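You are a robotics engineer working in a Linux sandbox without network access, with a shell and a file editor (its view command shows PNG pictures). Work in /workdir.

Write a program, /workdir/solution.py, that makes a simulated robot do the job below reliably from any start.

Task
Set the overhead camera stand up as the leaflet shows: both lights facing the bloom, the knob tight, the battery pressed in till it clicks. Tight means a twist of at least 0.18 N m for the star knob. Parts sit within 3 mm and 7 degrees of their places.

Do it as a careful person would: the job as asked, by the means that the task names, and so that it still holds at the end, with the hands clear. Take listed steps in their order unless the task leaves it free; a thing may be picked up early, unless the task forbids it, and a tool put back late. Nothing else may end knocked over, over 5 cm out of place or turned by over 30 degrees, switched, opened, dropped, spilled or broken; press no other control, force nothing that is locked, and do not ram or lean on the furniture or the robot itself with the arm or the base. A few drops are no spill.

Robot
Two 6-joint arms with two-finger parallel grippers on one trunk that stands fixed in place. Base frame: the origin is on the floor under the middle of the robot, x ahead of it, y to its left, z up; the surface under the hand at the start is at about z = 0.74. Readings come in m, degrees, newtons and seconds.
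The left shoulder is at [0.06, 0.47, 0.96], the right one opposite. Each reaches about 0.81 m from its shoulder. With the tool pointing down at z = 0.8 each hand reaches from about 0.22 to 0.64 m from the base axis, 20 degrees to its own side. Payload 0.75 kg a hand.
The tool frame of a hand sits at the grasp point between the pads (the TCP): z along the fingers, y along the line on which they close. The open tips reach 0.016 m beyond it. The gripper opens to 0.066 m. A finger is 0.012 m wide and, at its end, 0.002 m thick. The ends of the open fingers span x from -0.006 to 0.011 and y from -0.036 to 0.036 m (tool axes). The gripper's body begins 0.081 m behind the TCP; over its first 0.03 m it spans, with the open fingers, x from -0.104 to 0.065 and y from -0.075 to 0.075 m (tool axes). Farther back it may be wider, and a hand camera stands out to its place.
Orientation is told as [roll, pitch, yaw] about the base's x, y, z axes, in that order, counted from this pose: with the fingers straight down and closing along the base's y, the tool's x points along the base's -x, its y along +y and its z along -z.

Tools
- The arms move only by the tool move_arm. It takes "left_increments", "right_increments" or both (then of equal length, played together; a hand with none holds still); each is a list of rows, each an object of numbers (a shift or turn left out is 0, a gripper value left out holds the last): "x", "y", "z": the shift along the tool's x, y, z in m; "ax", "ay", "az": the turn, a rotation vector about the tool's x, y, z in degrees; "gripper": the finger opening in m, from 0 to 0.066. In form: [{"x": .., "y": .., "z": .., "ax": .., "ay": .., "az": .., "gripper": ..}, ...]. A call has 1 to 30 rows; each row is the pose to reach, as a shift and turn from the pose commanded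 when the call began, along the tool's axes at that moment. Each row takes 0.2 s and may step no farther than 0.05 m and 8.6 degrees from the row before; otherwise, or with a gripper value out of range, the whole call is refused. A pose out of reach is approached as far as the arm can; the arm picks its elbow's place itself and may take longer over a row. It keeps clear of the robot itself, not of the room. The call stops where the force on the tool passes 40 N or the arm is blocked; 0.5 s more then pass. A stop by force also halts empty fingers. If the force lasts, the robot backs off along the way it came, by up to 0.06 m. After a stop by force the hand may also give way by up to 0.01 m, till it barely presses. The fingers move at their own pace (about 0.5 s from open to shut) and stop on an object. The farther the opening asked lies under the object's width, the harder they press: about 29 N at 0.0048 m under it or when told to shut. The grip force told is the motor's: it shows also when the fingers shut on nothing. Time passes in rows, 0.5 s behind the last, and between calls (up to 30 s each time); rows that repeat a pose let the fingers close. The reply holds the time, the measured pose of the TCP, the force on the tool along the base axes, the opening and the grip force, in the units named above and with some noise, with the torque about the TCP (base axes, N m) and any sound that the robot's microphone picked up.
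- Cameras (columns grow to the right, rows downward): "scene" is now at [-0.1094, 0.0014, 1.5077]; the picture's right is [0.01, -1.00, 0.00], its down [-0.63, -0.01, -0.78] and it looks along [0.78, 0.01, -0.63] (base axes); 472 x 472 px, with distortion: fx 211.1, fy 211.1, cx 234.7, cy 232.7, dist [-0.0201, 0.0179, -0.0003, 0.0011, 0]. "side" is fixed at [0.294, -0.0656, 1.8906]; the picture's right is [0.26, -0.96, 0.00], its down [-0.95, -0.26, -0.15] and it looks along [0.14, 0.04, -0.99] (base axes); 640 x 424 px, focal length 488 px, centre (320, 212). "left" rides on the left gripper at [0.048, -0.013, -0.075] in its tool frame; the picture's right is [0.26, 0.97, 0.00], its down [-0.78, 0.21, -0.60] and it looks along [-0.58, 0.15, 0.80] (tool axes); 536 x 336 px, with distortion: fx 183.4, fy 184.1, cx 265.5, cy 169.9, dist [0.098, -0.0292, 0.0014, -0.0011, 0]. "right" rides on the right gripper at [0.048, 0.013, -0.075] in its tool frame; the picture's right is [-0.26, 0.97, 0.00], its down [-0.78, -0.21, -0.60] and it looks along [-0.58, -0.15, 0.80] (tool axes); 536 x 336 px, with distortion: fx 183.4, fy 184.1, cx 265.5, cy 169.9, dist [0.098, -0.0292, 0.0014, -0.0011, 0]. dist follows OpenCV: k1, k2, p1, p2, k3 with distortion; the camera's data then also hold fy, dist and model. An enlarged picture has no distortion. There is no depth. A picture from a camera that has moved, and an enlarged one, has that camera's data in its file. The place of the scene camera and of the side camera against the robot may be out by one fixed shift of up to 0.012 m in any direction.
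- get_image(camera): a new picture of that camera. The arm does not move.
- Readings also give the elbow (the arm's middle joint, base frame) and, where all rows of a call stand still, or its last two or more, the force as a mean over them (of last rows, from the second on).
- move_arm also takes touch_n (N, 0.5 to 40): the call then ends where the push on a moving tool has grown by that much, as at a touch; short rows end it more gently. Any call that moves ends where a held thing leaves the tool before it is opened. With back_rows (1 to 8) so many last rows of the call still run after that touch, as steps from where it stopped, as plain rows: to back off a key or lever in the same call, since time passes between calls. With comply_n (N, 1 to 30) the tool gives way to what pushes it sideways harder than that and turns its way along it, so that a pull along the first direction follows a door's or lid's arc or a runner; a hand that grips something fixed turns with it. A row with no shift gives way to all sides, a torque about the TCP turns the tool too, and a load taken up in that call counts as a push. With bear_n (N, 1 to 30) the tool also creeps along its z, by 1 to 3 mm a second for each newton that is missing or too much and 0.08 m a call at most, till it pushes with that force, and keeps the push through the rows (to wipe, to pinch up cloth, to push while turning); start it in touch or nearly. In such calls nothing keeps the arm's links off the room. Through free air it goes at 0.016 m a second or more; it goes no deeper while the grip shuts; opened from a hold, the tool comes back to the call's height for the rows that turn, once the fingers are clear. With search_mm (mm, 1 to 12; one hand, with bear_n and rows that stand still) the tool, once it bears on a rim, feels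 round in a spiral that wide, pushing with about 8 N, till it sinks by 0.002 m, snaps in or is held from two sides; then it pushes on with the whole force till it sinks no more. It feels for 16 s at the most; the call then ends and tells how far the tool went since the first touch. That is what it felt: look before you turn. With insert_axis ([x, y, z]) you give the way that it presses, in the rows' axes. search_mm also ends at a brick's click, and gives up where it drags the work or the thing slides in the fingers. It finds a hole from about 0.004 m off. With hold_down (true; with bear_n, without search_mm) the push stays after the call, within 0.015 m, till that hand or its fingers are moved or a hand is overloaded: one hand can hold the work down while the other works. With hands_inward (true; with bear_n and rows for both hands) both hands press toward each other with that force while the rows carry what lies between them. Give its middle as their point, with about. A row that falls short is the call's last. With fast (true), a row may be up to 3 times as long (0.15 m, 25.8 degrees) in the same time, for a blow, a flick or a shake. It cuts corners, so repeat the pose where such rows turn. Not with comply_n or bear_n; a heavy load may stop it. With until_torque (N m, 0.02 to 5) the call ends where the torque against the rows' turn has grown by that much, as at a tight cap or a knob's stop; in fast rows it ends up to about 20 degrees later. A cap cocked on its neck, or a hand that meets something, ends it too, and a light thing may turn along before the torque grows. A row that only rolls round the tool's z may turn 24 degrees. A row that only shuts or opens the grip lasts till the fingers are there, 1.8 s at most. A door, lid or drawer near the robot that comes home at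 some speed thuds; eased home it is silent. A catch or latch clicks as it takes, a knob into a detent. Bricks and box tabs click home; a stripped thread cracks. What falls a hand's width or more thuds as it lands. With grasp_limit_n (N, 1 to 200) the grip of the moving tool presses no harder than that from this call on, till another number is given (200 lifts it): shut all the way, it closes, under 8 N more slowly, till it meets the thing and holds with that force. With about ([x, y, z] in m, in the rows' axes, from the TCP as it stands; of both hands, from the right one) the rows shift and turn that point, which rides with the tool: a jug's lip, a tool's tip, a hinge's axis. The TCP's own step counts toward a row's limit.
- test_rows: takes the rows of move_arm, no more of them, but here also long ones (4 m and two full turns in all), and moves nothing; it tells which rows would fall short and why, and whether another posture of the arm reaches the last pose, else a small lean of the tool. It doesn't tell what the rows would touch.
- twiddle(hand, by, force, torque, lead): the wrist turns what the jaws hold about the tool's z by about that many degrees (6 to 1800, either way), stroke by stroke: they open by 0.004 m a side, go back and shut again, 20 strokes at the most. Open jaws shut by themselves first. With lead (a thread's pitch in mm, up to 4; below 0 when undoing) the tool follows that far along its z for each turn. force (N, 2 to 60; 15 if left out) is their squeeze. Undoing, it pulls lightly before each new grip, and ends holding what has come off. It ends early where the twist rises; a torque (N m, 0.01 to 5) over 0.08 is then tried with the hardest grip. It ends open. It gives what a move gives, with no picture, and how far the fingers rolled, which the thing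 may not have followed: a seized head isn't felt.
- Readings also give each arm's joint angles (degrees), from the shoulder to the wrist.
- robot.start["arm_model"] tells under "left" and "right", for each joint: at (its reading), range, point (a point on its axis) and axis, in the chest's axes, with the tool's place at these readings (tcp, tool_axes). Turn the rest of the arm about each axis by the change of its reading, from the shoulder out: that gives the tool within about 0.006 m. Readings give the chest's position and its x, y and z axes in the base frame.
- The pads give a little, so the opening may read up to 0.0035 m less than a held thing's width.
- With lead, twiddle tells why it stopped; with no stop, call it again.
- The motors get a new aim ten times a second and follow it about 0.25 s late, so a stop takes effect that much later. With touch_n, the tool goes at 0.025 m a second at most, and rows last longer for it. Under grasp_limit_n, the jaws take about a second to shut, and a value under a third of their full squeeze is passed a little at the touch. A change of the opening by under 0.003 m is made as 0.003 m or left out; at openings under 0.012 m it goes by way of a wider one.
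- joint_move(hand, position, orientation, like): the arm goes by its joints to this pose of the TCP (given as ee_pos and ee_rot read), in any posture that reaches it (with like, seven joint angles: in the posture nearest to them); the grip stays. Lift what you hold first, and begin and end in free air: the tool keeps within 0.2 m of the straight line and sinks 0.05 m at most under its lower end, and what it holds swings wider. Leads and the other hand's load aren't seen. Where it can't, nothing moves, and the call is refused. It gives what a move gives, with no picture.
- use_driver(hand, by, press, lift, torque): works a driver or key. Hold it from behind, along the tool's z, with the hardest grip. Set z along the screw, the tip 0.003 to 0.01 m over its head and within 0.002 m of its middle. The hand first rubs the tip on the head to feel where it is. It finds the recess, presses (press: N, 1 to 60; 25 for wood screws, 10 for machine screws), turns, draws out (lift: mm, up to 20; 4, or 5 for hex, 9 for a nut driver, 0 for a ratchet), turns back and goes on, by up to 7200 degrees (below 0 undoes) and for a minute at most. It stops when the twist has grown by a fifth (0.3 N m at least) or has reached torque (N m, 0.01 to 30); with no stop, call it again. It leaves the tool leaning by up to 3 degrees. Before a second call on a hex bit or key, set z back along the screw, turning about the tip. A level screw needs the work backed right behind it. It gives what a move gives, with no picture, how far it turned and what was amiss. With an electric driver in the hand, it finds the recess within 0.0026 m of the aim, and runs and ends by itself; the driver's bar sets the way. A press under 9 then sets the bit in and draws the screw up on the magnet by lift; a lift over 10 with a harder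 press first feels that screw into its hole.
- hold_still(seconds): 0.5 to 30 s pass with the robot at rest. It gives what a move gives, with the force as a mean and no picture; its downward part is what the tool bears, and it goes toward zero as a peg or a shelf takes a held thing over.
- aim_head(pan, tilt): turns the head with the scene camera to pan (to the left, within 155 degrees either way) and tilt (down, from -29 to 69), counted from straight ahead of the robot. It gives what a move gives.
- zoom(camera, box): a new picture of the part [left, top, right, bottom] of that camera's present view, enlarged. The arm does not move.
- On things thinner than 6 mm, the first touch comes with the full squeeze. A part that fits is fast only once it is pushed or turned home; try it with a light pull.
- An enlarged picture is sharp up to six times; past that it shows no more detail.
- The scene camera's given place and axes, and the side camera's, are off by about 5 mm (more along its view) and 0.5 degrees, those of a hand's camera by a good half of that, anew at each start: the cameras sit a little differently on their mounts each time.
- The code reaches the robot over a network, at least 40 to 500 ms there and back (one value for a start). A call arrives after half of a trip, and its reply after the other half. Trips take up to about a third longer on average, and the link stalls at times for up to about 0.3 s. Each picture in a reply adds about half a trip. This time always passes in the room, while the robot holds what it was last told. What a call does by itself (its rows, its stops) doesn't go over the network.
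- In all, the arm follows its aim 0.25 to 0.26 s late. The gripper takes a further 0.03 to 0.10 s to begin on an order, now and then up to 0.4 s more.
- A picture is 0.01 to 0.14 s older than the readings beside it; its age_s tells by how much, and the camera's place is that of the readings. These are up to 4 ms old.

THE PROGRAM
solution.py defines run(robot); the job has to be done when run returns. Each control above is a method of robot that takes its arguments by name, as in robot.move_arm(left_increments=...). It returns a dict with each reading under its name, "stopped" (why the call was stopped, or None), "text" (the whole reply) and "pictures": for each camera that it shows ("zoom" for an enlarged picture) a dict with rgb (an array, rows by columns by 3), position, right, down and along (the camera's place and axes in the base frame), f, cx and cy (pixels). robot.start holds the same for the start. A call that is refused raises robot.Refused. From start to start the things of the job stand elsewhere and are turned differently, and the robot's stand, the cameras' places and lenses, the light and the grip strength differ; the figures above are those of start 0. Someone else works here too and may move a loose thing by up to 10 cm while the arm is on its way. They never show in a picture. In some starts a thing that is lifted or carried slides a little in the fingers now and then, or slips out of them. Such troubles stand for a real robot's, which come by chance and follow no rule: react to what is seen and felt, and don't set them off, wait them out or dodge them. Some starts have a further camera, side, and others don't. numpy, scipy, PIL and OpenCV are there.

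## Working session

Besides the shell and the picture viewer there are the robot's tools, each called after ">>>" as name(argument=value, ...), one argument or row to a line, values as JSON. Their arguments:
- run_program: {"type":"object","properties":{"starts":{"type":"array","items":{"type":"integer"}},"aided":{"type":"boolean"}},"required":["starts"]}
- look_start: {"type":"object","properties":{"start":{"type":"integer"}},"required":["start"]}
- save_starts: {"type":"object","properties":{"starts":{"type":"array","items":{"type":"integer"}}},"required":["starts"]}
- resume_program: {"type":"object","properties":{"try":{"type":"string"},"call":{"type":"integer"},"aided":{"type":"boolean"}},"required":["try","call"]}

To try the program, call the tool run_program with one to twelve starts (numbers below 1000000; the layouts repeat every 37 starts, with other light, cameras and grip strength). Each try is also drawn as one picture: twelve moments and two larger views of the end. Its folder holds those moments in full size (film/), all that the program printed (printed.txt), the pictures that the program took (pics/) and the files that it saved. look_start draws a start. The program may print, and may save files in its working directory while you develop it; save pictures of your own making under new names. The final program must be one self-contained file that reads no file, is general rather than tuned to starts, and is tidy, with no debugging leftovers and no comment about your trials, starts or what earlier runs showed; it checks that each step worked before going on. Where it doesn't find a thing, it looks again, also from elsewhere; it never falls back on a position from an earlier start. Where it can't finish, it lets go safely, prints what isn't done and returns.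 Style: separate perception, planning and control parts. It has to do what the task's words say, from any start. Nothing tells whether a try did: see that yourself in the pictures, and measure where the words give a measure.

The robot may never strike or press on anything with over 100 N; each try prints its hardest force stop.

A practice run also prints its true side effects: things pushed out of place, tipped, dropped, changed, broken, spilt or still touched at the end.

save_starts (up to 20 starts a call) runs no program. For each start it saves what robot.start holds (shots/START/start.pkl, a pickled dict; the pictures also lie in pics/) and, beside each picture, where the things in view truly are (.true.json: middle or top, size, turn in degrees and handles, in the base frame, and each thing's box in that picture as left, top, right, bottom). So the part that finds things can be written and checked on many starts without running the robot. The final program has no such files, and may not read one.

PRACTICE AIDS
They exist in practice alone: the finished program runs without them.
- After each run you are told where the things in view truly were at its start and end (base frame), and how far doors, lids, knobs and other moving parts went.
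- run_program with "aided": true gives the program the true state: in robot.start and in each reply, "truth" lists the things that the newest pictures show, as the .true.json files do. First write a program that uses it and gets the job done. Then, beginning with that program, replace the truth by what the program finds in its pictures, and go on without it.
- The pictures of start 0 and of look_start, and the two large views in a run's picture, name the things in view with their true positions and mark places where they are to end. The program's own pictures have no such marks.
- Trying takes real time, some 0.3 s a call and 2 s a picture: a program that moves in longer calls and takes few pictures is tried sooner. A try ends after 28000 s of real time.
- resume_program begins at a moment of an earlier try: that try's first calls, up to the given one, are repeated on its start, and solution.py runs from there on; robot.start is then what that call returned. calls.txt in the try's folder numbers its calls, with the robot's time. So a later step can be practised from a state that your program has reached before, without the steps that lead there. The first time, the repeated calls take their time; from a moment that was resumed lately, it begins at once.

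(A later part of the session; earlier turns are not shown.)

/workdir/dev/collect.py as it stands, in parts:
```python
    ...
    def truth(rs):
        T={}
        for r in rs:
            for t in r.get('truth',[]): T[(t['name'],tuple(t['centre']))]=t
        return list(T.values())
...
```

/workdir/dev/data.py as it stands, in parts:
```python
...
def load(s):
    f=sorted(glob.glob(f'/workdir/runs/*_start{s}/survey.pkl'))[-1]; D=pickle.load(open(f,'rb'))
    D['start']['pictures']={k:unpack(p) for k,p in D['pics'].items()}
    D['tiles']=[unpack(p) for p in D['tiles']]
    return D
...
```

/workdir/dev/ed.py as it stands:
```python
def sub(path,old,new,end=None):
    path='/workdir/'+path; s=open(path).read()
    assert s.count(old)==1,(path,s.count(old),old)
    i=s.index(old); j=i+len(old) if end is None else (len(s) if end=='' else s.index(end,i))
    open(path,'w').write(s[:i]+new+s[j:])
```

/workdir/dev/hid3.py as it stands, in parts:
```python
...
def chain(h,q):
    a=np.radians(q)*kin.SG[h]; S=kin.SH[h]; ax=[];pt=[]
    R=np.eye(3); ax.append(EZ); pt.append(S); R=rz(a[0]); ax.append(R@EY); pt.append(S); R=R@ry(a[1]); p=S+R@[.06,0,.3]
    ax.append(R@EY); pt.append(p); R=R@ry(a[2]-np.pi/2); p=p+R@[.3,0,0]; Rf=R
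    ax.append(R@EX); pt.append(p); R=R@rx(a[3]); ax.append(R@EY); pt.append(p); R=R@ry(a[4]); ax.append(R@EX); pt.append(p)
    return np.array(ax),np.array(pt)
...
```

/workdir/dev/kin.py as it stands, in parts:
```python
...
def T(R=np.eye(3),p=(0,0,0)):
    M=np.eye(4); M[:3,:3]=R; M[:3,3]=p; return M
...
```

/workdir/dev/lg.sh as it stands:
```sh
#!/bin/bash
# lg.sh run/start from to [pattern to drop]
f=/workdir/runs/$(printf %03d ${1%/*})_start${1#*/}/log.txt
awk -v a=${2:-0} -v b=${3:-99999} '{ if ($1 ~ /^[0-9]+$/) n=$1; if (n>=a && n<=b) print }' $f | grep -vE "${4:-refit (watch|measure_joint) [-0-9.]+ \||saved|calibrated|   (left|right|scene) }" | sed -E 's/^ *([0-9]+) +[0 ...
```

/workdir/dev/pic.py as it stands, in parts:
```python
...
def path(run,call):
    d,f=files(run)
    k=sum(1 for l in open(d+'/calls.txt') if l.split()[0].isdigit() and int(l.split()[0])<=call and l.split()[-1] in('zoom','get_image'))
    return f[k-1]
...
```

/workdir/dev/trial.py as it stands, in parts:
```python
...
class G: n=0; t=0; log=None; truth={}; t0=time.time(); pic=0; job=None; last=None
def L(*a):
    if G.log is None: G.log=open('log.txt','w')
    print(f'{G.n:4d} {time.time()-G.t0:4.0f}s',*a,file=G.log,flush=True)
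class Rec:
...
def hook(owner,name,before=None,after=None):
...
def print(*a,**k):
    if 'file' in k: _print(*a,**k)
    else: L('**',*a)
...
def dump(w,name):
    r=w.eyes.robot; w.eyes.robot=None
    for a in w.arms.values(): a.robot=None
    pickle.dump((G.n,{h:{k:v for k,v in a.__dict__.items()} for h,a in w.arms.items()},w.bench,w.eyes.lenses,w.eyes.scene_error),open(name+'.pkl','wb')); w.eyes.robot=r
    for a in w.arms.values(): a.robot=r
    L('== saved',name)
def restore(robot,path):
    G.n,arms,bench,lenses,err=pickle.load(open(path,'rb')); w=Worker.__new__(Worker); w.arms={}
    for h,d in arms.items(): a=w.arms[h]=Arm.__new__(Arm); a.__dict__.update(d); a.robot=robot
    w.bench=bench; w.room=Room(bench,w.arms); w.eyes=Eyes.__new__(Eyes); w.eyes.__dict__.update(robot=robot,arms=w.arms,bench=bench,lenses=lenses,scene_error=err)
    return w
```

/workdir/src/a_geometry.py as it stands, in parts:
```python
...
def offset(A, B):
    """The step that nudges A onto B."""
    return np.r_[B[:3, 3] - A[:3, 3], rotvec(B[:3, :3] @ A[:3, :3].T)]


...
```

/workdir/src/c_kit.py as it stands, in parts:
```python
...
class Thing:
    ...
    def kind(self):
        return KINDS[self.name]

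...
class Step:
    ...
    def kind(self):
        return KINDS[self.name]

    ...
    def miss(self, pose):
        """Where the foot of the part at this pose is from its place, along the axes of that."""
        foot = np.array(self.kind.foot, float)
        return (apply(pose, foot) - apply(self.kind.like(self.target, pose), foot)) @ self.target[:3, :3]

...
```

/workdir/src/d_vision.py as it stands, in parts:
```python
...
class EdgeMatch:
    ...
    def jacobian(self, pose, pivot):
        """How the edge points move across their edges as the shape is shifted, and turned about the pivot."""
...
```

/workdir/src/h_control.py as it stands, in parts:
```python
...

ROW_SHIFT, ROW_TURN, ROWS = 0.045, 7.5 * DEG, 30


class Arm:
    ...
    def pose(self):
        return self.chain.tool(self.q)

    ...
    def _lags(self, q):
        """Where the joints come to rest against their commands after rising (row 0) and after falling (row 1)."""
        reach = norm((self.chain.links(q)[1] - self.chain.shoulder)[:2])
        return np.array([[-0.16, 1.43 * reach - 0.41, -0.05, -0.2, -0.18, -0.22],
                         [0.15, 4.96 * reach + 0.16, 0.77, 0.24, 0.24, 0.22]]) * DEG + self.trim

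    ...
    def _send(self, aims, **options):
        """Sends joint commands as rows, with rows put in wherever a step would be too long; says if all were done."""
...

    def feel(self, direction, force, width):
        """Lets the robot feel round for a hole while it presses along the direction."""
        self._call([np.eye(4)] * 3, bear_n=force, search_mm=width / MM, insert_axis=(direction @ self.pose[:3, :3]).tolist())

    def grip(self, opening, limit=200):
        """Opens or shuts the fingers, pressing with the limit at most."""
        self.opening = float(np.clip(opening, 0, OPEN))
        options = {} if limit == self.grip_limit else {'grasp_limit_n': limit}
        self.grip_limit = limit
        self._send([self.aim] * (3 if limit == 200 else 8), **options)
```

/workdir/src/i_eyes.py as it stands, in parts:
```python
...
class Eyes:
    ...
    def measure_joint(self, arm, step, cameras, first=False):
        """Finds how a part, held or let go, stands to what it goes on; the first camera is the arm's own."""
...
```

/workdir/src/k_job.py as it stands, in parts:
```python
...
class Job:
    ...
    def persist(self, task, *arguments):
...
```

```bash
cd /workdir && cat src/e_search.py
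```

```text
# ======================================================================================================================
# Perception: finding the table, the slabs on it and the loose parts
# ======================================================================================================================

class Overhead:
    """A layer of a view as seen from straight above, on a grid that can be turned about its middle."""

    CELL, HALF, MIDDLE = 4 * MM, 230, np.array([0.45, 0.0])

    def __init__(self, view, layer, z=TABLE):
        cells = np.stack(np.meshgrid(*[np.arange(2 * self.HALF + 1)] * 2, indexing='ij'), -1)
        pixels = view.project(np.dstack([self.places(cells), np.full(cells.shape[:2], z)]))
        self.grid = cv2.remap(cv2.GaussianBlur(layer, (0, 0), 1.5), pixels.astype(np.float32), None, cv2.INTER_LINEAR,
                              borderMode=cv2.BORDER_REPLICATE)

    def places(self, cells, turn=0.0):
        return self.MIDDLE + (np.asarray(cells) - self.HALF) * self.CELL @ rz(turn)[:2, :2].T

    def cells(self, places):
        return np.clip(np.round((places[..., :2] - self.MIDDLE) / self.CELL).astype(int) + self.HALF, 0, 2 * self.HALF)

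    def turned(self, turn):
        matrix = cv2.getRotationMatrix2D((self.HALF, self.HALF), -turn / DEG, 1)
        return cv2.warpAffine(self.grid, matrix, self.grid.shape, borderMode=cv2.BORDER_REPLICATE)

    def rises(self, turn, axis):
        """Where the layer steps up (1) or down (-1) along an axis of the turned grid."""
        grid = self.turned(turn)
        return np.clip((np.roll(grid, -1, axis) - np.roll(grid, 1, axis)) / 0.2, -1, 1)

    def rectangles(self, size, count):
        """The poses of the rectangles of that size whose outlines stand out best."""
        length, width = np.round(np.array(size) / self.CELL / 2).astype(int)
        found = []
        for turn in np.arange(0, 180, 2) * DEG:
            ends, sides = cv2.blur(self.rises(turn, 0), (2 * width + 1, 1)), cv2.blur(self.rises(turn, 1), (1, 2 * length + 1))
            score = np.roll(ends, length, 0) - np.roll(ends, -length, 0) + np.roll(sides, width, 1) - np.roll(sides, -width, 1)
            for _ in range(2):
                cell = np.unravel_index(score.argmax(), score.shape)
                found.append((score[cell], frame(rz(turn), [*self.places(cell, turn), TABLE])))
                cv2.circle(score, (int(cell[1]), int(cell[0])), int(width), 0, -1)
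        poses = []
        for _, pose in sorted(found, key=lambda entry: -entry[0]):
            if all(norm(offset(pose, other)[:3]) > 0.02 or abs(wrap(heading(pose) - heading(other), np.pi)) > 0.3 for other in poses):
                poses.append(pose)
                if len(poses) == count:
                    break
        return poses


def disc(radius):
    return cv2.getStructuringElement(cv2.MORPH_ELLIPSE, (2 * int(radius) + 1,) * 2)


def bulk(layer, radius):
    """Those areas of a layer that are wider than any loose part."""
    small = cv2.resize(layer, None, fx=8 / radius, fy=8 / radius, interpolation=cv2.INTER_AREA)
    small = cv2.morphologyEx(cv2.morphologyEx(small, cv2.MORPH_CLOSE, disc(3)), cv2.MORPH_OPEN, disc(8))
    return cv2.resize(cv2.dilate(small, disc(3)), layer.shape[::-1])


class Bench:
    """What is known of the table and of all that stands on it."""

    def __init__(self):
        self.slabs = {name: Thing(name) for name in SLABS}
        self.parts = [Thing(name) for name, _, _ in LEAFLET]
        self.steps = [Step(name, self[parent], place) for name, parent, place in LEAFLET]
        self.front = self.wall = self.leaflet = self.bare = None

    def __getitem__(self, name):
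        return self.slabs.get(name) or next(part for part in self.parts if part.name == name)

    def things(self, but=()):
        return [thing for thing in [*self.slabs.values(), *self.parts] if thing.pose is not None and thing not in but]

    def bodies(self, but=()):
        return [(thing.shape, thing.pose) for thing in self.things(but)]

    def loose(self, but=()):
        """The parts whose places are known and that are not fitted yet."""
        return [part for part in self.parts if part.pose is not None and not part.parent and part not in but]

    def neighbours(self, part, pose, within):
        """The loose parts that are within a distance of a part at a pose, the nearest first."""
        gaps = {other: clearance([(other.shape, other.pose)], [(part.shape, pose)]) for other in self.loose([part])}
        return sorted((other for other in gaps if gaps[other] < within), key=gaps.get)

    def riders(self, thing):
        """All the parts that are fitted on a thing."""
        return [rider for part in self.parts if part.parent is thing for rider in [part, *self.riders(part)]]

    def shift(self, thing, pose):
        """Moves a thing together with all that is fitted on it."""
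        for rider in self.riders(thing):
            rider.pose = pose @ inv(thing.pose) @ rider.pose
        thing.pose = pose

    def ground(self, points, margin=0.0):
        """The height of the table, or of the slab on it, under each point."""
        heights = np.full(points.shape[:-1], TABLE)
        for slab in self.slabs.values():
            if slab.pose is not None:
                top = slab.shape.solids[0].corners.max(0) + (margin, margin, 0)
                local = (points[..., :2] - slab.pose[:2, 3]) @ slab.pose[:2, :2]
                heights[(np.abs(local[..., 0]) < top[0]) & (np.abs(local[..., 1]) < top[1])] = TABLE + top[2]
        return heights

    def heights(self, shape, poses):
        """How far a shape is above the ground at each of the poses."""
        points = apply_all(poses, shape.outline)
        return (points[..., 2] - self.ground(points, -2 * MM)).min(1)

    def inside(self, points):
        """How far the points lie from the table's front edge and from the wall."""
        return np.minimum(points[..., 0] - self.front, points[..., 1] - self.wall)

    def holders(self, name):
        return [self.slabs[board].pose @ place for board, place in HOLDERS.get(name, ()) if self.slabs[board].pose is not None]

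    def clutter(self, but):
        """Points on the table, in plan, that nothing should be put on: parts, rims, holes, cloths."""
        points = [apply(thing.pose, thing.shape.edge_points if thing.name in BOARDS else thing.shape.cloud) for thing in self.things(but)]
        points += [pose[None, :3, 3] for name in HOLDERS for pose in self.holders(name)]
        covered = self.bare.places(np.argwhere(cv2.morphologyEx((self.bare.grid < 0.5).astype(np.uint8), cv2.MORPH_OPEN, disc(6))))
        return np.vstack([np.vstack(points)[:, :2], covered[self.ground(covered) == TABLE][::3]])

    def foreign(self, view):
        """Which pixels show something off the table, or the leaflet."""
        pixels = np.stack(np.meshgrid(*(np.arange(0, n, 8) for n in view.size)), -1) + 3.5
        points = view.on_level(pixels, TABLE)
        off = (self.inside(points) < 0.004) | (points[..., 1] > 0.66) | (points[..., 0] > 0.95)
        off = np.kron(off, np.ones((8, 8), bool))[:view.size[1], :view.size[0]]
        return off | view.silhouette([(self.leaflet, np.eye(4))] if self.leaflet else [])


def find_table(view, bench):
    """Finds the table's front edge, the wall at its right, the bare wood and the leaflet."""
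    palette = view.palette
    bench.bare = Overhead(view, palette['wood'])
    places = bench.bare.places(np.stack(np.indices(bench.bare.grid.shape), -1))
    x, y = places[:, 0, 0], places[0, :, 1]
    rises = Overhead(view, palette['wood'] * (palette.tones[..., 2] + 1.5)).rises(0, 0)[:, np.abs(y) < 0.45]
    rises = np.percentile(rises, (30, 45, 60), axis=1).mean(0) * (x > 0.1) * (x < 0.34)
    bench.front = x[rises >= 0.7 * rises.max()][-1]
    wooden = cv2.blur(bench.bare.grid, (3, 3))[(x > bench.front + 0.05) & (x < 0.95)] > 0.5
    bench.wall = np.median(y[wooden.argmax(1)])
    paper = (Overhead(view, palette['white']).grid > 0.5) & (bench.inside(places) > 0.03) & (y < 0.6)
    paper = (paper & (bench.ground(np.dstack([places, paper]), 0.02) == TABLE)).astype(np.uint8)
    paper = cv2.morphologyEx(cv2.morphologyEx(paper, cv2.MORPH_OPEN, disc(1)), cv2.MORPH_CLOSE, disc(2))
    outlines = cv2.findContours(paper, cv2.RETR_EXTERNAL, cv2.CHAIN_APPROX_SIMPLE)[0]
    sheet = places[cv2.morphologyEx(cv2.drawContours(paper, outlines, -1, 1, -1), cv2.MORPH_OPEN, disc(12)) > 0]
    if len(sheet):
        foot = cv2.convexHull((sheet[sheet[:, 0] < sheet[:, 0].min() + 0.15] / MM).astype(np.float32))
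        bench.leaflet = Shape(30).prism(cv2.approxPolyDP(foot, 5, True)[:, 0], TABLE / MM + np.array([0, 270]), 'white').finish(100)


def flat(pose):
    return frame(rz(heading(pose)), [*pose[:2, 3], TABLE])


ON_TABLE = spread((15 * MM, 15 * MM, 0.3 * MM), (0.4 * DEG, 0.4 * DEG, 6 * DEG))


def find_slabs(view, bench):
    """Finds the base, which is greyer than all around it, and the two boards, which are lighter; says if it found all."""
    palette = view.palette
    view = copy.copy(view)
    view.doubt = 0
    taken = []
    for name in SLABS:
        shape = KINDS[name].shape
        top = shape.solids[0].corners.max(0)
        layer = 0.4 * palette['plate'] if name == 'base' else palette.tones[..., 2] * palette['wood']
        poses = [pose for pose in Overhead(view, layer, TABLE + top[2]).rectangles(2 * top[:2], 6) if 0.2 < pose[0, 3] < 0.7]
        for pose in poses:
            for half_turn in (0, np.pi):
                fit, = fit_edges([view], [Fit(shape, pose @ frame(rz(half_turn)), ON_TABLE)], widths=(5, 2.5, 1.5))
                taken.append((fit.support, name, flat(fit.pose)))
    found = {}
    for support, name, pose in sorted(taken, key=lambda entry: -entry[0]):
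        if name not in found and support > 0.35 and all(norm(pose[:2, 3] - other[:2, 3]) > 0.17 for other in found.values()):
            found[name] = pose
    for name, pose in found.items():
        if bench[name].pose is None or not bench[name].kind.same(pose, bench[name].pose, 2.5 * MM, 1 * DEG):
            bench.shift(bench[name], pose)
    return len(found) == len(SLABS)


class Evidence:
    """How well poses of one shape agree with the colours in some views; what other things explain counts for nothing."""

    PIXEL = 1.2 * MM
    FAINT = ('steel', 'mirror')

    def __init__(self, views, thing, near, bench, others=()):
        self.shape, self.views, self.bench, self.layers = thing.shape, views, bench, []
        self.colours, self.index = np.unique(thing.shape.skin_colours, return_inverse=True)
        for view in views:
            pixel = norm(near - view.eye) / view.f
            known = view.silhouette(others) | bench.foreign(view)
            layers = [np.where(known, -0.1, self._layer(view, colour, pixel)).astype(np.float32) for colour in self.colours]
            size = tuple(np.maximum(view.size * min(pixel / self.PIXEL, 1), 8).astype(int).tolist())
            layers = [cv2.resize(layer, size, interpolation=cv2.INTER_AREA) for layer in layers]
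            self.layers.append(np.pad(layers, ((0, 0), (1, 1), (1, 1)), constant_values=-0.1))

    def _layer(self, view, colour, pixel):
        palette, base = view.palette, self.bench['base']
        layer = palette['steel' if colour in self.FAINT else colour]
        if colour == 'led':
            dots = ramp(cv2.morphologyEx(palette.tones[..., 1], cv2.MORPH_BLACKHAT, disc(3.5 * MM / pixel)), 0.1, 0.2)
            layer = cv2.morphologyEx((layer * dots).astype(np.float32), cv2.MORPH_CLOSE, disc(3.5 * MM / pixel))
            return 2 * cv2.dilate(layer, disc(1.5 * MM / pixel)) - 1
        if colour in ('blue', 'brass'):
            layer = layer * (1 - 0.8 * bulk(layer, 0.036 / pixel))
        if colour in self.FAINT + ('white', 'dark'):
            plate = view.silhouette([(base.shape, base.pose)])
            if plate.any():
                contrast = palette.tones[..., 2] - np.median(palette.tones[..., 2][plate])
                layer = layer * np.where(plate, ramp(-contrast if colour == 'dark' else contrast, 0.25, 0.55), 1)
        return {'steel': 2 * layer - 0.6, 'mirror': 0.5 * layer - 0.05}.get(colour, 2 * layer - 1)

    def scores(self, poses, stride=1):
        """About 1 where the whole shape lies on its own colours, and about -1 where none of it does."""
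        shape, total = self.shape, 0
        normals, index = shape.skin_normals[::stride], self.index[::stride]
        points = apply_all(poses, shape.skin[::stride])
        below = np.maximum(TABLE + BOARD_HEIGHT - 2 * MM - points[..., 2:], 0)
        for view, layers in zip(self.views, self.layers):
            sight = view.eye - apply_all(poses, shape.middle[None])
            towards = unit((sight @ poses[:, :3, :3])[:, 0])
            weights = np.maximum(towards @ normals.T, 0) * shape.exposure[(towards @ SIGHT_LINES.T).argmax(1), ::stride]
            low = (below[..., 0] > 0) & (weights > 0)
            weights[low] *= self.bench.ground((points + below * sight / sight[..., 2:])[low]) < TABLE + BOARD_HEIGHT
            size = np.array(layers.shape[:0:-1]) - 2
            pixels = np.clip((view.project(points) + 0.5) * (size / view.size) + 1, 0, size + 1).astype(int)
            total = total + (weights * layers[index, pixels[..., 1], pixels[..., 0]]).sum(1)
        return total * 4 / len(index) / len(self.views)

    def merit(self, fit):
        """How well both the colours and the edges bear out a fit; above 0 for a likely one."""
        shown = np.sqrt(min(fit.count / len(self.views) / max(0.4 * len(self.shape.edge_points), 50), 1))
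        return self.scores(fit.pose[None])[0] + fit.support * shown - 0.4

    def peaks(self, count):
        """The pixels of the first view around which the shape's colours are thickest, and the shape's point for them."""
        shares = np.bincount(self.index) * np.where(np.isin(self.colours, self.FAINT), 1e-3, 1)
        layer = cv2.GaussianBlur(np.maximum(self.layers[0][shares > 0.25 * shares.max()].max(0), 0), (0, 0), 5)
        peaks = []
        while len(peaks) < count and layer.max() > 0.1:
            row, column = np.unravel_index(layer.argmax(), layer.shape)
            peaks.append((column - 0.5, row - 0.5))
            cv2.circle(layer, (int(column), int(row)), int(max(0.4 * self.shape.radius, 0.02) / self.PIXEL), 0, -1)
        heart = np.average(self.shape.skin, 0, (shares > 0.25 * shares.max())[self.index])
        return np.reshape(peaks, (-1, 2)) * self.views[0].size / (np.array(layer.shape[::-1]) - 2), heart


def climb(score, poses, pivot, shifts, turns, rounds, children, finest):
    """Improves each of the poses by ever smaller random steps, turning it about a pivot given in its own frame."""
    random = np.random.default_rng(0)
    poses, best = score(poses)
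    for scale in np.geomspace(1, finest, rounds):
        trials = np.repeat(poses, children, axis=0)
        steps = random.normal(size=(len(trials), 6)) * np.r_[shifts, turns] * scale * (random.random((len(trials), 6)) < 0.6)
        rotations = Rotation.from_rotvec(steps[:, 3:]).as_matrix() @ trials[:, :3, :3]
        trials, scores = score(frames(rotations, (trials[:, :3, :3] - rotations) @ pivot + trials[:, :3, 3] + steps[:, :3]))
        winners = scores.reshape(-1, children).argmax(1) + np.arange(len(poses)) * children
        better = scores[winners] > best
        poses[better], best[better] = trials[winners[better]], scores[winners[better]]
    return poses, best


def find_part(views, thing, bench, near=None, within=0.06, off_base=False):
    """Searches the views for a part, anywhere or near a point; gives the best fit and its score, or None and 0."""
    kind, shape, eye = thing.kind, thing.shape, views[0].eye
    others = bench.bodies([thing, *bench.slabs.values()]) + [(bench['base'].shape if off_base else SOCKETS, bench['base'].pose)]
    evidence = Evidence(views, thing, np.array([0.45, 0, TABLE]) if near is None else near, bench, others)
    pixels, heart = evidence.peaks(7 if near is None else 3)
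    seeds, holders = views[0].on_level(pixels, TABLE + 0.012), bench.holders(thing.name)
    if near is not None:
        seeds = np.vstack([near, seeds[norm(seeds - near, axis=1) < within + norm(heart - shape.middle)]])
        holders = [pose for pose in holders if norm(apply(pose, shape.middle) - near) < within]
    rests = np.array([twin[:3, :3].T @ rest for rest in kind.rests for twin in kind.twins()])

    def lowered(poses):
        """The poses moved along the line of sight till they lie on the ground."""
        for _ in range(2):
            sight = apply_all(poses, shape.middle[None])[:, 0] - eye
            poses = moved(poses, sight * (-bench.heights(shape, poses) / sight[:, 2])[:, None])
        return poses

    def score(poses):
        poses = lowered(poses) if len(views) == 1 else poses
        level = np.arccos(np.clip((poses[:, 2, :3] @ rests.T).max(1), -1, 1))
        height = bench.heights(shape, poses)
        odd = 0.15 * np.minimum(level, 0.8) + 3 * np.minimum(np.abs(height), 0.05) + 20 * np.maximum(-height - 3 * MM, 0)
        return poses, evidence.scores(poses, 3) - odd - disbelief(poses)

    def disbelief(poses):
        middles = apply_all(poses, shape.middle[None])[:, 0]
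        return sum((0.4 * (norm(middles - mirage, axis=1) < 0.04) for mirage in thing.mirages if near is None), 0 * middles[:, 0])

    starts = []
    for seed, rest in itertools.product(seeds, kind.lies):
        rotations = np.array([rz(turn) @ swing(rest, EZ) for turn in np.arange(36) * np.pi / 18])
        poses = lowered(frames(rotations, seed - rotations @ heart))
        starts += list(poses[evidence.scores(poses, 3).reshape(4, 9).argmax(1) + 9 * np.arange(4)])
    candidates = []
    if starts:
        reach = max(0.25 * shape.radius, 7 * MM)
        poses, scores = climb(score, np.array(starts), heart, (reach, reach, 0.7 * reach), (0.25, 0.25, 0.3), 6, 16, 0.4)
        poses, scores = climb(score, poses[np.argsort(-scores)[:20]], heart, (reach / 2,) * 3, (0.25, 0.25, 0.25), 16, 20, 0.1)
        for pose in poses[np.argsort(-scores)]:
            if len(candidates) < 5 and not any(thing.kind.same(pose, other.pose, 3 * MM, 15 * DEG) for other in candidates):
                candidates.append(Fit(shape, pose, shifted_to(spread((5 * MM, 5 * MM, 2 * MM), 8 * DEG), pose[:3, :3] @ shape.middle)))
    loose = len(candidates)
    holders = sorted(holders, key=lambda pose: -evidence.scores(pose[None])[0])[:4]
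    candidates += [Fit(shape, pose, spread(1.5 * MM, (1.5 * DEG, 1.5 * DEG, 8 * DEG))) for pose in holders]
    best = (None, 0)
    for i, candidate in enumerate(candidates):
        fit, = fit_edges(views, [candidate], bench.bodies([thing]), (3, 1.5) if len(views) == 1 else (7, 4, 2))
        merit = evidence.merit(fit) + 0.25 * (i >= loose) - 0.1 * ramp((rests @ fit.pose[2, :3]).max(), 0, -1)
        merit -= disbelief(fit.pose[None])[0]
        if merit > best[1]:
            best = (fit, merit)
    return best


SEARCH_ORDER = ('boom', 'plinth', 'bloom', 'knob', 'column', 'counterweight', 'camera', 'battery', 'light', 'microphone')


def still_there(view, part, bench):
    """Whether a view of the whole table shows a part at the pose that is noted for it."""
    fit, = fit_edges([view], [guess(part, 2 * MM, 2 * DEG)], bench.bodies([part]), (3, 1.5))
    merit = Evidence([view], part, part.middle, bench).merit(fit)
    return merit > 0.45 and part.kind.same(fit.pose, part.pose, 4 * MM, 6 * DEG)


def find_parts(view, bench, parts):
    """Searches a view of the whole table for the parts, the plainest first; those that do not show get no pose."""
    parts = [part for part in parts if part.pose is None or not still_there(view, part, bench)]
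    for part in parts:
        part.pose, part.examined = None, False
    for off_base, part in itertools.product((True, False), sorted(parts, key=lambda part: SEARCH_ORDER.index(part.name))):
        if part.pose is None:
            fit, merit = find_part([view], part, bench, off_base=off_base)
            part.pose = fit.pose if merit > 0.1 else None
```

```bash
cd /workdir && python3 - <<'EOF'
import sys; sys.path.insert(0,'dev')
from ed import sub
sub('src/h_control.py','''    def feel(self, direction, force, width):''','''    def push(self, force, point, **options):
        """Presses with a force through a point, by commanding each joint as far beyond its place as its stiffness asks."""
        torques = self.chain.jacobian(self.q).T @ np.r_[force, np.cross(point - self.pose[:3, 3], force)]
        aim = self.q - np.where(torques > 0, *self._lags(self.q)) * (np.abs(torques) > 0.3) + torques / STIFFNESS
        return self._send([self.aim + (aim - self.aim) * share for share in (1 / 3, 2 / 3, 1, 1, 1)], **options)

''',end='    def grip(')
sub('src/h_control.py','''ROW_SHIFT, ROW_TURN, ROWS = 0.045, 7.5 * DEG, 30
''','''ROW_SHIFT, ROW_TURN, ROWS = 0.045, 7.5 * DEG, 30
STIFFNESS = np.array([43, 265, 227, 10.4, 37, 10.4])    # of the joints, in N m a radian
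''')
EOF
cat > solution.py <<'EOF'
import sys; sys.path.insert(0,'/workdir/dev')
from trial import *
D=[]
def _mv(r,c,s,*a,**k):
    D.append((s.hand,s.aim.copy(),s.q.copy(),s.chain.jacobian(s.q).T@np.r_[s.reply[s.hand+'_force'],s.torque]))
hook(Arm,'_move',None,_mv)
def run(robot):
    robot=Rec(robot)
    try: go(robot)
    except Exception: L(traceback.format_exc(limit=-4))
    pickle.dump(D,open('tau.pkl','wb'))
def go(robot):
    w=restore(robot,'/workdir/runs/023_start9/s8.pkl'); j=Job(w); j.calibrated=True
    step=w.bench.steps[9]; step.place=at(0,0,30); step.kind.entry=0.016; step.kind.proud=0.007
    def lg(arm,opening):
        dump(w,'held')
        for f in (5,10,15,20,25,30):
            arm.push(-f*EZ,arm.load.middle)
            L(f,arm.reply[arm.hand+'_force'],step.miss(arm.load.pose)*1e3,offset(step.target,arm.load.pose)[3:]/DEG)
            w.eyes.measure_joint(arm,step,list(HANDS))
            L({k:(v[0][0]['centre'],v[0][0]['tilt']) for k,v in G.truth.items() if k in('battery','camera')})
        raise SystemError
    w.let_go=lg
    j.persist(j.do,step)
EOF
```

```text
(no output)
```

>>> resume_program(
  try="023_start9",
  call=924,
  aided=true,
)

```text
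start 9: the program ran to its end; ended at 1787 s after 175 calls; force stops 7, the hardest at 46 N; side effects: rig battery is still touched; picture: runs/026_start9/film.png
truly, at the start (base frame, m): camera stand base middle [0.409, 0.078, 0.762], turned 176.0 degrees; turntable plinth middle [0.311, 0.321, 0.768], turned -88.0 degrees; sample bloom middle [0.307, 0.406, 0.769], turned -88.0 degrees; mini panel light middle [0.505, -0.169, 0.791], turned -88.0 degrees; mini panel light middle [0.44, -0.415, 0.748], turned 143.0 degrees; square column middle [0.489, 0.363, 0.845], turned -88.0 degrees; boom arm middle [0.402, 0.48, 0.772], turned -88.0 degrees; counterweight middle [0.441, 0.295, 0.768], turned -40.0 degrees; cube camera middle [0.334, -0.414, 0.763], turned 174.0 degrees; microphone middle [0.389, -0.124, 0.769], turned -89.0 degrees; star knob middle [0.409, 0.541, 0.753], turned 109.0 degrees; camera battery middle [0.494, -0.333, 0.765], turned 39.0 degrees; stand parts board middle [0.407, 0.4, 0.764], turned -88.0 degrees; camera gear board middle [0.437, -0.232, 0.753], turned -88.0 degrees
truly, at the end (base frame, m): camera stand base middle [0.359, 0.033, 0.762], turned -31.0 degrees; turntable plinth middle [0.338, -0.001, 0.76], turned -36.0 degrees; sample bloom middle [0.338, -0.001, 0.781], turned -31.0 degrees; mini panel light middle [0.419, -0.05, 0.799], turned 149.0 degrees; mini panel light middle [0.257, 0.048, 0.799], turned -31.0 degrees; square column middle [0.393, 0.09, 0.837], turned -121.0 degrees; boom arm middle [0.38, 0.068, 0.915], turned -31.0 degrees; counterweight middle [0.423, 0.14, 0.921], turned -67.0 degrees; cube camera middle [0.49, -0.095, 0.758], turned -55.0 degrees; microphone middle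 [0.419, -0.506, 0.75], turned -91.0 degrees; star knob middle [0.394, 0.092, 0.926], turned 82.0 degrees; camera battery middle [0.398, -0.417, 0.756], turned 93.0 degrees; camera gear board middle [0.437, -0.238, 0.753], turned -89.0 degrees; blue linen napkin middle [0.585, -0.51, 0.757], its own corners [[0.564, -0.512, 0.741], [0.505, -0.566, 0.741], [0.62, -0.551, 0.788], [0.699, -0.489, 0.741]], 17% lying open; camera stand leaflet middle [0.747, -0.195, 0.873], turned -98.0 degrees
```

```bash
cd /workdir && dev/lg.sh 26/9 0 9999 'refit' | tail -42; python3 - <<'EOF'
import pickle,numpy as np
np.set_printoptions(precision=2,suppress=True,linewidth=200)
D=pickle.load(open('/workdir/runs/026_start9/tau.pkl','rb'))
for h in ('left','right'):
    d=[x for x in D if x[0]==h]; e=np.array([x[1]-x[2] for x in d]); t=np.array([x[3] for x in d])
    for j in range(6):
        p=np.polyfit(e[:,j],t[:,j],1); print(h,j,p,np.std(np.polyval(p,e[:,j])-t[:,j]).round(3),t[:,j].std().round(2))
EOF
```

```text
1068 joint battery [238.6 78.8 -195.9] [-0.4 0.1 -29.4] entry 16 gap 26.7
1068 {'camera': ([0.501, -0.096, 0.758], 90), 'battery': ([0.57, -0.064, 0.75], 74)}
1069 ! stops so far: 5, the hardest at 42 N
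1069 10 [1.9, 3.4, 14.3] [237.9 74.7 -198.1] [3.3 1.9 149.5]
1071 joint battery [238.7 74.9 -198.8] [-1.1 0.9 -30.5] entry 16 gap 26.7
1071 {'camera': ([0.501, -0.096, 0.758], 90), 'battery': ([0.569, -0.067, 0.749], 82)}
1072 ! stops so far: 5, the hardest at 42 N
1072 15 [8.6, 9.7, 19.4] [237.6 72.4 -199.8] [4.2 2.3 148.6]
1074 joint battery [238.4 72.7 -200.5] [-1.4 1.5 -31.3] entry 16 gap 26.7
1074 {'camera': ([0.501, -0.096, 0.758], 90), 'battery': ([0.567, -0.069, 0.748], 86)}
1075 ! stops so far: 5, the hardest at 42 N
1075 20 [12.6, 12.7, 24.1] [236.8 69.5 -200.] [4.9 3.0 147.7]
1077 joint battery [237.4 69.2 -200.4] [-2.0 2.2 -32.4] entry 16 gap 26.7
1077 {'camera': ([0.501, -0.097, 0.758], 90), 'battery': ([0.565, -0.071, 0.748], 87)}
1078 ! stops so far: 5, the hardest at 42 N
1078 25 [16.3, 15.3, 27.9] [235.2 64.9 -200.3] [6.3 4.1 146.4]
1080 joint battery [236.0 65.0 -200.9] [-2.8 3.2 -33.5] entry 16 gap 26.7
1080 {'camera': ([0.5, -0.097, 0.758], 90), 'battery': ([0.562, -0.073, 0.748], 88)}
1081 ! stops so far: 6, the hardest at 44 N stopped in row 4 (right hand): the force on the tool passed its limit at 44 N (the readings are from after the stop); the commanded pose is now the measured
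1082 ! stops so far: 6, the hardest at 44 N
1082 ** Setback: the right arm stopped in row 4 (right hand): the force on the tool passed its limit at 44 N (the readings are from after the stop); the commanded pose is now the measured one.
1082 plan battery held right cost 3.7 last True w27 tip [-1.6 0.6 19.2] tilts 39>45 open 0,41 to [374.5 -420.0 747.] st 769 chk 24 0.6s
1083 ! stops so far: 6, the hardest at 44 N
1084 ! stops so far: 6, the hardest at 44 N
1087 ! stops so far: 6, the hardest at 44 N
1088 ! stops so far: 6, the hardest at 44 N
1088 == saved held
1089 ! stops so far: 6, the hardest at 44 N
1089 5 [2.6, 0.9, 17.1] [245.7 -334.6 -185.4] [92.5 51.5 91.]
1091 joint battery [245.8 -335.0 -185.4] [-45.8 80.5 -45.3] entry 16 gap 26.7
1091 {'camera': ([0.49, -0.095, 0.758], 90), 'battery': ([0.394, -0.416, 0.756], 174)}
1092 ! stops so far: 6, the hardest at 44 N
1092 10 [2.8, 3.2, 25.0] [247.3 -334.7 -187.5] [91.6 52.0 91.7]
1094 joint battery [247.4 -334.9 -187.5] [-46.1 79.5 -45.2] entry 16 gap 26.7
1094 {'camera': ([0.49, -0.095, 0.758], 90), 'battery': ([0.396, -0.417, 0.755], 179)}
1095 ! stops so far: 6, the hardest at 44 N
1095 15 [-2.5, 3.7, 35.0] [249.0 -335.1 -188.4] [90.4 53.1 93.2]
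1097 joint battery [248.9 -335.3 -188.3] [-46.8 78.0 -44.3] entry 16 gap 26.7
1097 {'camera': ([0.49, -0.095, 0.758], 90), 'battery': ([0.397, -0.417, 0.755], 179)}
1098 ! stops so far: 7, the hardest at 46 N stopped in row 3 (right hand): the force on the tool passed its limit at 46 N (the readings are from after the stop); the commanded pose is now the measured
1099 ! stops so far: 7, the hardest at 46 N
1099 ** Setback: the right arm stopped in row 3 (right hand): the force on the tool passed its limit at 46 N (the readings are from after the stop); the commanded pose is now the measured one.
left 0 [-8.91 -0.35] 0.244 0.25
left 1 [-82.87  -1.75] 0.457 0.96
left 2 [55.9  -1.91] 0.186 0.26
left 3 [13.77  0.23] 0.079 0.15
left 4 [-110.41   -0.96] 0.254 0.65
left 5 [-3.76 -0.02] 0.022 0.03
right 0 [-93.17  -0.03] 0.821 0.89
right 1 [-200.37   -5.61] 3.08 7.53
right 2 [-388.07   -1.69] 1.372 5.93
right 3 [-35.8   0.1] 0.292 0.42
right 4 [-130.2    -0.63] 1.332 2.77
right 5 [-5.17 -0.03] 0.065 0.07
```

```bash
cd /workdir && dev/lg.sh 26/9 0 1010 'refit|stops so far: \d, the hardest at \d+ N$' | head -60; awk '$1>=940 && $1<1000' runs/026_start9/moves.txt | cut -c1-150 | tail -22
```

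```text
924 == step battery
924 ** Setback: the left arm finds no free way.
942 survey front 0.226 wall -0.64 base [362.2 29.8] -31 [] 0s
942 == step battery
948 find battery 1.42 s0.93 moved [0.5 -0.6 -0.2] 0.8s [err [2.2 -5.4 -0.9] tilt 89/90]
948 plan battery right cost 5.4 last True w28 tip [0.0 -0.9 19.8] tilts 51>38 open 42,42 to [343.0 -2.7 929.1] st 2 chk 17 0.2s
955 hold battery gap 26.7/28 [0.3 0.5 1.6 0.1 -0.3 0.2]
958 plan battery held right cost 3.3 last True w27 tip [-1.0 0.9 19.5] tilts 51>38 open 0,41 to [343.0 -2.7 929.1] st 2 chk 2 0.0s
966 joint battery [2.9 -0.2 38.5] [-0.8 0.9 0.9] entry 16 gap 26.7
970 joint battery [0.9 0.7 19.4] [-0.4 0.2 0.2] entry 16 gap 26.7
980 joint battery [-0.2 0.1 11.4] [0.2 -0.3 -0.1] entry 16 gap 26.7
983 == saved held
984 5 [-0.4, -0.9, 10.9] [-1.1 -3.7 3.1] [1.2 0.1 -179.8]
986 joint battery [-0.4 0.1 2.5] [1.9 -0.5 0.6] entry 16 gap 26.7
986 {'camera': ([0.337, -0.002, 0.919], 1), 'battery': ([0.337, -0.002, 0.946], 1)}
987 10 [2.1, 3.8, 16.9] [-1.0 -4.3 0.5] [1.3 -0.1 -179.3]
989 joint battery [0.4 -1.3 -0.4] [0.9 -0.7 0.1] entry 16 gap 26.7
989 {'camera': ([0.336, -0.004, 0.917], 2), 'battery': ([0.335, -0.005, 0.943], 1)}
990 ! heard: snap
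990 15 [6.4, 13.8, 20.4] [-0.3 -5.7 -4.4] [0.1 -2.4 -179.7]
992 joint battery [1.1 -4.4 -5.2] [2.2 -2.1 0.2] entry 16 gap 26.9
992 {'camera': ([0.335, -0.007, 0.916], 3), 'battery': ([0.334, -0.008, 0.939], 2)}
993 20 [7.3, 16.8, 28.2] [0.1 -8.7 -5.1] [1.4 -0.3 -179.9]
995 joint battery [1.5 -8.5 -5.] [1.8 -2.8 0.1] entry 16 gap 26.7
995 {'camera': ([0.333, -0.009, 0.916], 4), 'battery': ([0.332, -0.01, 0.939], 2)}
996 ! stops so far: 1, the hardest at 41 N stopped in row 5 (right hand): the force on the tool passed its limit at 41 N (the readings are from after the stop); the commanded pose is now the measured 
997 ! stops so far: 1, the hardest at 41 N
997 ** Setback: the right arm stopped in row 5 (right hand): the force on the tool passed its limit at 41 N (the readings are from after the stop); the commanded pose is now the measured one.
997 plan battery held right cost 3.5 last True w27 tip [-0.8 1.5 18.9] tilts 35>33 open 0,41 to [585.0 -60.0 740.] st 769 chk 2 0.6s
998 ! stops so far: 2, the hardest at 41 N stopped in row 8 (right hand): the force on the tool passed its limit at 40 N (the readings are from after the stop); the commanded pose is now the measured 
999 ! stops so far: 2, the hardest at 41 N
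999 ** Setback: the right arm stopped in row 8 (right hand): the force on the tool passed its limit at 40 N (the readings are from after the stop); the commanded pose is now the measured one.
1000 ! stops so far: 2, the hardest at 41 N
1000 plan battery held right cost 3.5 last True w27 tip [-0.8 1.5 18.9] tilts 42>33 open 0,41 to [585.0 -60.0 740.] st 769 chk 2 0.5s
1001 ! stops so far: 2, the hardest at 41 N
1004 ! stops so far: 2, the hardest at 41 N
1005 ! stops so far: 2, the hardest at 41 N
1005 == saved held
1006 ! stops so far: 2, the hardest at 41 N
1006 5 [11.3, 7.9, 13.7] [242.7 93.0 -156.7] [-1.7 -3.2 151.4]
1008 joint battery [243.4 93.5 -157.4] [2.7 -2.9 -28.6] entry 16 gap 26.7
1008 {'camera': ([0.571, -0.059, 0.765], 38), 'battery': ([0.584, -0.052, 0.784], 34)}
1009 ! stops so far: 2, the hardest at 41 N
1009 10 [7.5, 6.7, 18.2] [242.6 91.3 -157.3] [-1.1 -2.8 151.]
959 1641.2 move_arm right 30 {} [0.4148, -0.1405, 1.03] [9.5, 5.9, 1.9] [-0.08, 0.11, 0.03] 0.0267 32.8
960 1644.4 move_arm right 13 {} [0.3419, -0.0158, 1.0081] [1.9, 0.4, 4.3] [-0.11, 0.17, -0.01] 0.0267 32.8
961 1649.6 move_arm left 23 {} [0.2521, 0.0405, 1.0256] [-0.3, -1.2, 4.0] [0.08, -0.03, 0.23] 0.0657 0.1
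967 1652.2 move_arm right 5 {} [0.3407, -0.0151, 0.9864] [1.3, 1.5, 3.4] [-0.16, 0.14, 0.07] 0.0267 33.3
971 1654.0 move_arm right 3 {} [0.3408, -0.0158, 0.9825] [6.2, 8.5, -0.2] [-0.14, 0.14, 0.02] 0.0267 33.2
972 1655.0 move_arm right 2 {} [0.3385, -0.0151, 0.9834] [-1.0, -1.4, -5.0] [0.11, -0.1, 0.0] 0.0267 33.1
973 1656.0 move_arm right 2 {} [0.3401, -0.0153, 0.984] [5.2, 7.4, 0.5] [-0.15, 0.13, 0.02] 0.0267 32.9
974 1657.0 move_arm right 2 {} [0.3408, -0.0159, 0.9838] [4.8, 6.7, -0.7] [-0.04, 0.07, 0.03] 0.0267 32.7
975 1658.0 move_arm right 2 {} [0.3413, -0.0156, 0.9839] [4.5, 9.1, 0.1] [-0.12, 0.13, 0.0] 0.0267 33.2
976 1659.0 move_arm right 2 {} [0.3408, -0.0162, 0.9833] [5.5, 10.1, -1.2] [0.09, -0.08, -0.01] 0.0267 33.0
977 1661.2 move_arm right 8 {} [0.3405, -0.0156, 0.9783] [0.3, -0.7, 6.1] [-0.17, 0.18, 0.02] 0.0267 33.0
981 1663.3 move_arm right 5 {} [0.3422, -0.0148, 0.9774] [-2.4, -2.5, 11.4] [-0.26, 0.16, 0.03] 0.0267 32.8
982 1669.0 move_arm right 25 {} [0.3427, -0.0154, 0.9771] [-7.3, -9.8, 4.6] [-0.09, 0.14, 0.01] 0.0267 33.3
983 1670.8 move_arm right 6 {} [0.3419, -0.015, 0.9736] [-2.5, -3.2, 8.4] [-0.2, 0.16, 0.04] 0.0267 33.1
984 1672.3 move_arm right 5 {} [0.3392, -0.0179, 0.9696] [-0.4, -0.9, 10.9] [0.05, -0.05, -0.03] 0.0267 32.8
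987 1674.4 move_arm right 5 {} [0.337, -0.0205, 0.9669] [2.1, 3.8, 16.9] [0.45, -0.31, -0.07] 0.0267 33.5
990 1676.3 move_arm right 5 {} [0.3351, -0.0232, 0.9625] [6.4, 13.8, 20.4] [0.62, -0.24, -0.01] 0.0269 33.4
993 1678.3 move_arm right 5 {} [0.3329, -0.0259, 0.9619] [7.3, 16.8, 28.2] [0.71, -0.33, 0.02] 0.0267 32.3
996 1680.2 move_arm right 5 {} [0.3312, -0.0277, 0.9661] [2.7, 3.1, -0.6] [0.1, 0.04, 0.0] 0.0267 32.7
997 1681.0 joint_move right 0 {} [0.3319, -0.0268, 0.967] [3.2, 6.9, -3.3] [0.09, -0.02, -0.03] 0.0267 32.7
998 1683.7 move_arm right 18 {} [0.3797, 0.0304, 0.9948] [-1.4, 0.8, 6.6] [-0.01, 0.04, 0.1] 0.027 32.8
999 1684.5 joint_move right 0 {} [0.3783, 0.0302, 0.9944] [-4.4, -5.4, 1.6] [0.01, 0.08, 0.19] 0.027 33.1grep: warning: stray \ before d
grep: warning: stray \ before d
```

```bash
cd /workdir && python3 - <<'EOF'
import pickle,numpy as np
np.set_printoptions(precision=2,suppress=True,linewidth=200)
D=pickle.load(open('/workdir/runs/026_start9/tau.pkl','rb'))
d=[x for x in D if x[0]=='right']; e=np.array([x[1]-x[2] for x in d]); t=np.array([x[3] for x in d]); q=np.array([x[2] for x in d])
for i in range(len(d)):
    if abs(t[i,1])>5 or i%6==0: print(i,e[i]*57.3,t[i],q[i,:3]*57.3)
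EOF
```

```text
0 [-0.77 -1.11  0.31  0.35 -0.02 -0.25] [ 0.05 -0.14 -2.3   0.2  -1.29  0.01] [-18.27 -27.79  98.76]
6 [-0.31 -0.23 -1.03  0.46  0.11  0.32] [ 1.92  0.76  2.84 -0.44  2.87  0.01] [-5.01 63.99 47.84]
12 [ 0.21 -0.25  0.16 -0.51 -0.46  0.14] [-0.76 -2.04 -1.91  0.   -0.58  0.07] [56.1  12.15 92.39]
18 [-0.4  -2.5   0.26  0.57 -0.46 -0.37] [ 0.51  0.36 -2.44  0.2  -1.38  0.04] [57.05 12.9  96.65]
21 [-0.42  0.37  0.08  0.1   0.1  -0.11] [ 0.42 -5.86 -3.46  0.15 -0.61 -0.01] [56.96 13.26 97.82]
24 [-0.01  0.38  0.42 -0.47  0.29  0.42] [-0.1  -5.87 -4.2   0.09 -1.26  0.01] [57.1  13.55 98.29]
25 [-0.18  1.05  1.29 -0.1   0.77 -0.3 ] [ 0.04 -9.44 -8.47  0.23 -3.26  0.02] [57.19 13.55 98.31]
26 [-0.16  1.45  1.67 -0.54  1.98 -0.18] [  0.93 -11.32 -12.85   0.61  -5.42   0.05] [57.23 13.7  98.46]
27 [-0.27  2.4   2.3  -0.42  2.65 -0.78] [  1.36 -15.44 -16.84   0.73  -6.9    0.01] [57.36 13.49 98.47]
29 [ 0.13  1.7   0.49 -0.17  0.38  0.34] [ -0.13 -10.22  -5.8   -0.12  -1.49  -0.04] [37.95 53.58 60.23]
30 [ 0.08  2.54  0.39  0.33  1.14 -0.03] [  0.93 -11.3   -5.69  -0.06  -1.42  -0.09] [38.02 53.66 60.49]
31 [-0.02  0.91  0.86  0.1   0.85  0.02] [ -0.4  -11.03  -9.03  -0.21  -3.57  -0.02] [38.03 53.55 60.62]
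32 [-0.03  1.73  1.36  0.34  1.3  -0.4 ] [  0.56 -13.79 -10.06  -0.2   -3.84  -0.11] [38.01 53.53 60.54]
33 [-0.04  2.6   1.25  0.57  1.38 -0.29] [  0.84 -17.1  -13.32  -0.06  -5.03  -0.01] [37.99 53.3  61.19]
34 [ 0.05  3.49  1.94  0.21  2.08 -0.19] [ -0.06 -22.05 -15.9   -0.24  -5.67  -0.02] [37.9  52.92 61.59]
36 [ 0.09  1.29  0.08  0.07 -0.38  0.38] [-0.48 -7.8  -2.34 -0.15  0.7  -0.06] [38.02 54.26 59.76]
37 [0.16 2.19 0.58 0.48 0.44 0.3 ] [ -0.49 -12.65  -6.8   -0.36  -1.39  -0.17] [37.95 54.27 60.29]
38 [ 0.02  1.21  0.79  0.29  0.85 -0.36] [ -0.26 -10.82  -6.92  -0.17  -2.22  -0.02] [37.93 54.12 60.48]
39 [-0.06  2.1   1.12  0.57  1.44 -0.7 ] [  0.6  -14.95 -10.68  -0.05  -3.8    0.  ] [37.95 54.   60.64]
40 [-0.05  2.78  1.86  0.4   1.6  -0.31] [  0.42 -19.01 -13.63  -0.1   -4.85   0.  ] [37.95 53.89 60.59]
41 [-0.03  3.61  2.14  0.58  2.25 -0.29] [  0.15 -22.51 -17.46  -0.23  -6.56  -0.02] [37.92 53.65 60.79]
42 [ 0.19 -0.08 -0.3   0.17 -0.43 -0.28] [-0.53 -1.35  2.23 -0.17  2.   -0.07] [37.87 53.7  60.52]
43 [0.24 1.23 0.33 0.27 0.32 0.2 ] [-0.7  -8.48 -4.93 -0.21 -1.14 -0.04] [37.89 54.41 60.61]
44 [0.27 1.6  0.13 0.43 0.27 0.28] [-0.4  -8.82 -3.14 -0.3   0.06 -0.15] [37.91 54.95 59.93]
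45 [ 0.04  1.15  0.89 -0.19  1.02  0.58] [  0.79 -12.1   -8.42  -0.12  -2.91  -0.11] [37.87 54.95 59.95]
46 [-0.08  2.1   1.13  0.22  1.51  0.04] [  0.44 -15.81 -12.42  -0.26  -4.67  -0.15] [37.88 54.88 60.05]
47 [-0.05  2.85  1.78  0.32  1.53 -0.15] [ -0.05 -19.37 -14.42  -0.17  -5.26  -0.  ] [37.85 54.7  60.13]
48 [-0.02  3.65  2.04  0.44  2.12 -0.22] [  0.35 -22.52 -17.09  -0.19  -6.3   -0.08] [37.83 54.48 60.35]
49 [-0.08  2.78  1.59  0.07  1.6  -1.08] [  0.62 -15.78 -10.81   0.17  -3.94   0.1 ] [37.85 55.84 61.44]
53 [-0.04  0.55  0.64 -0.32  0.4   0.32] [ 0.88 -7.51 -4.71 -0.17 -1.45 -0.01] [38.66 53.22 73.87]
54 [-0.14  1.77  0.9   0.58  0.69 -0.51] [ 1.07 -9.97 -6.49 -0.21 -2.19  0.04] [38.76 53.25 73.95]
55 [-0.13  2.46  1.5   0.88  1.82 -0.13] [  1.8  -15.24 -11.56  -0.66  -4.14  -0.13] [38.83 53.27 73.92]
56 [-0.25  3.41  1.85  1.99  2.24 -0.4 ] [  1.86 -19.34 -15.05  -0.98  -5.4   -0.21] [39.01 53.02 74.04]
57 [-0.24  4.13  2.46  1.15  2.44  0.91] [  1.89 -22.69 -18.02  -1.32  -6.61  -0.32] [39.18 52.63 74.1 ]
60 [ 0.22 -0.42 -0.41 -0.15 -0.35  0.13] [ 0.22  0.87  2.89 -0.09  1.81 -0.03] [ 4.01 51.03 81.6 ]
62 [-0.    0.15  0.28 -0.72 -1.35  0.14] [ 0.2  -6.07 -1.79  0.77  2.56 -0.1 ] [ 4.05 51.39 81.47]
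63 [-0.23  0.48  0.35 -1.03 -2.14  0.05] [ 1.   -8.8  -2.43  1.34  3.73 -0.04] [ 4.29 51.42 81.48]
64 [-0.44  1.14  0.2  -1.4  -3.26  0.64] [  1.51 -11.04  -1.24   1.72   6.1   -0.18] [ 4.74 51.09 81.79]
```

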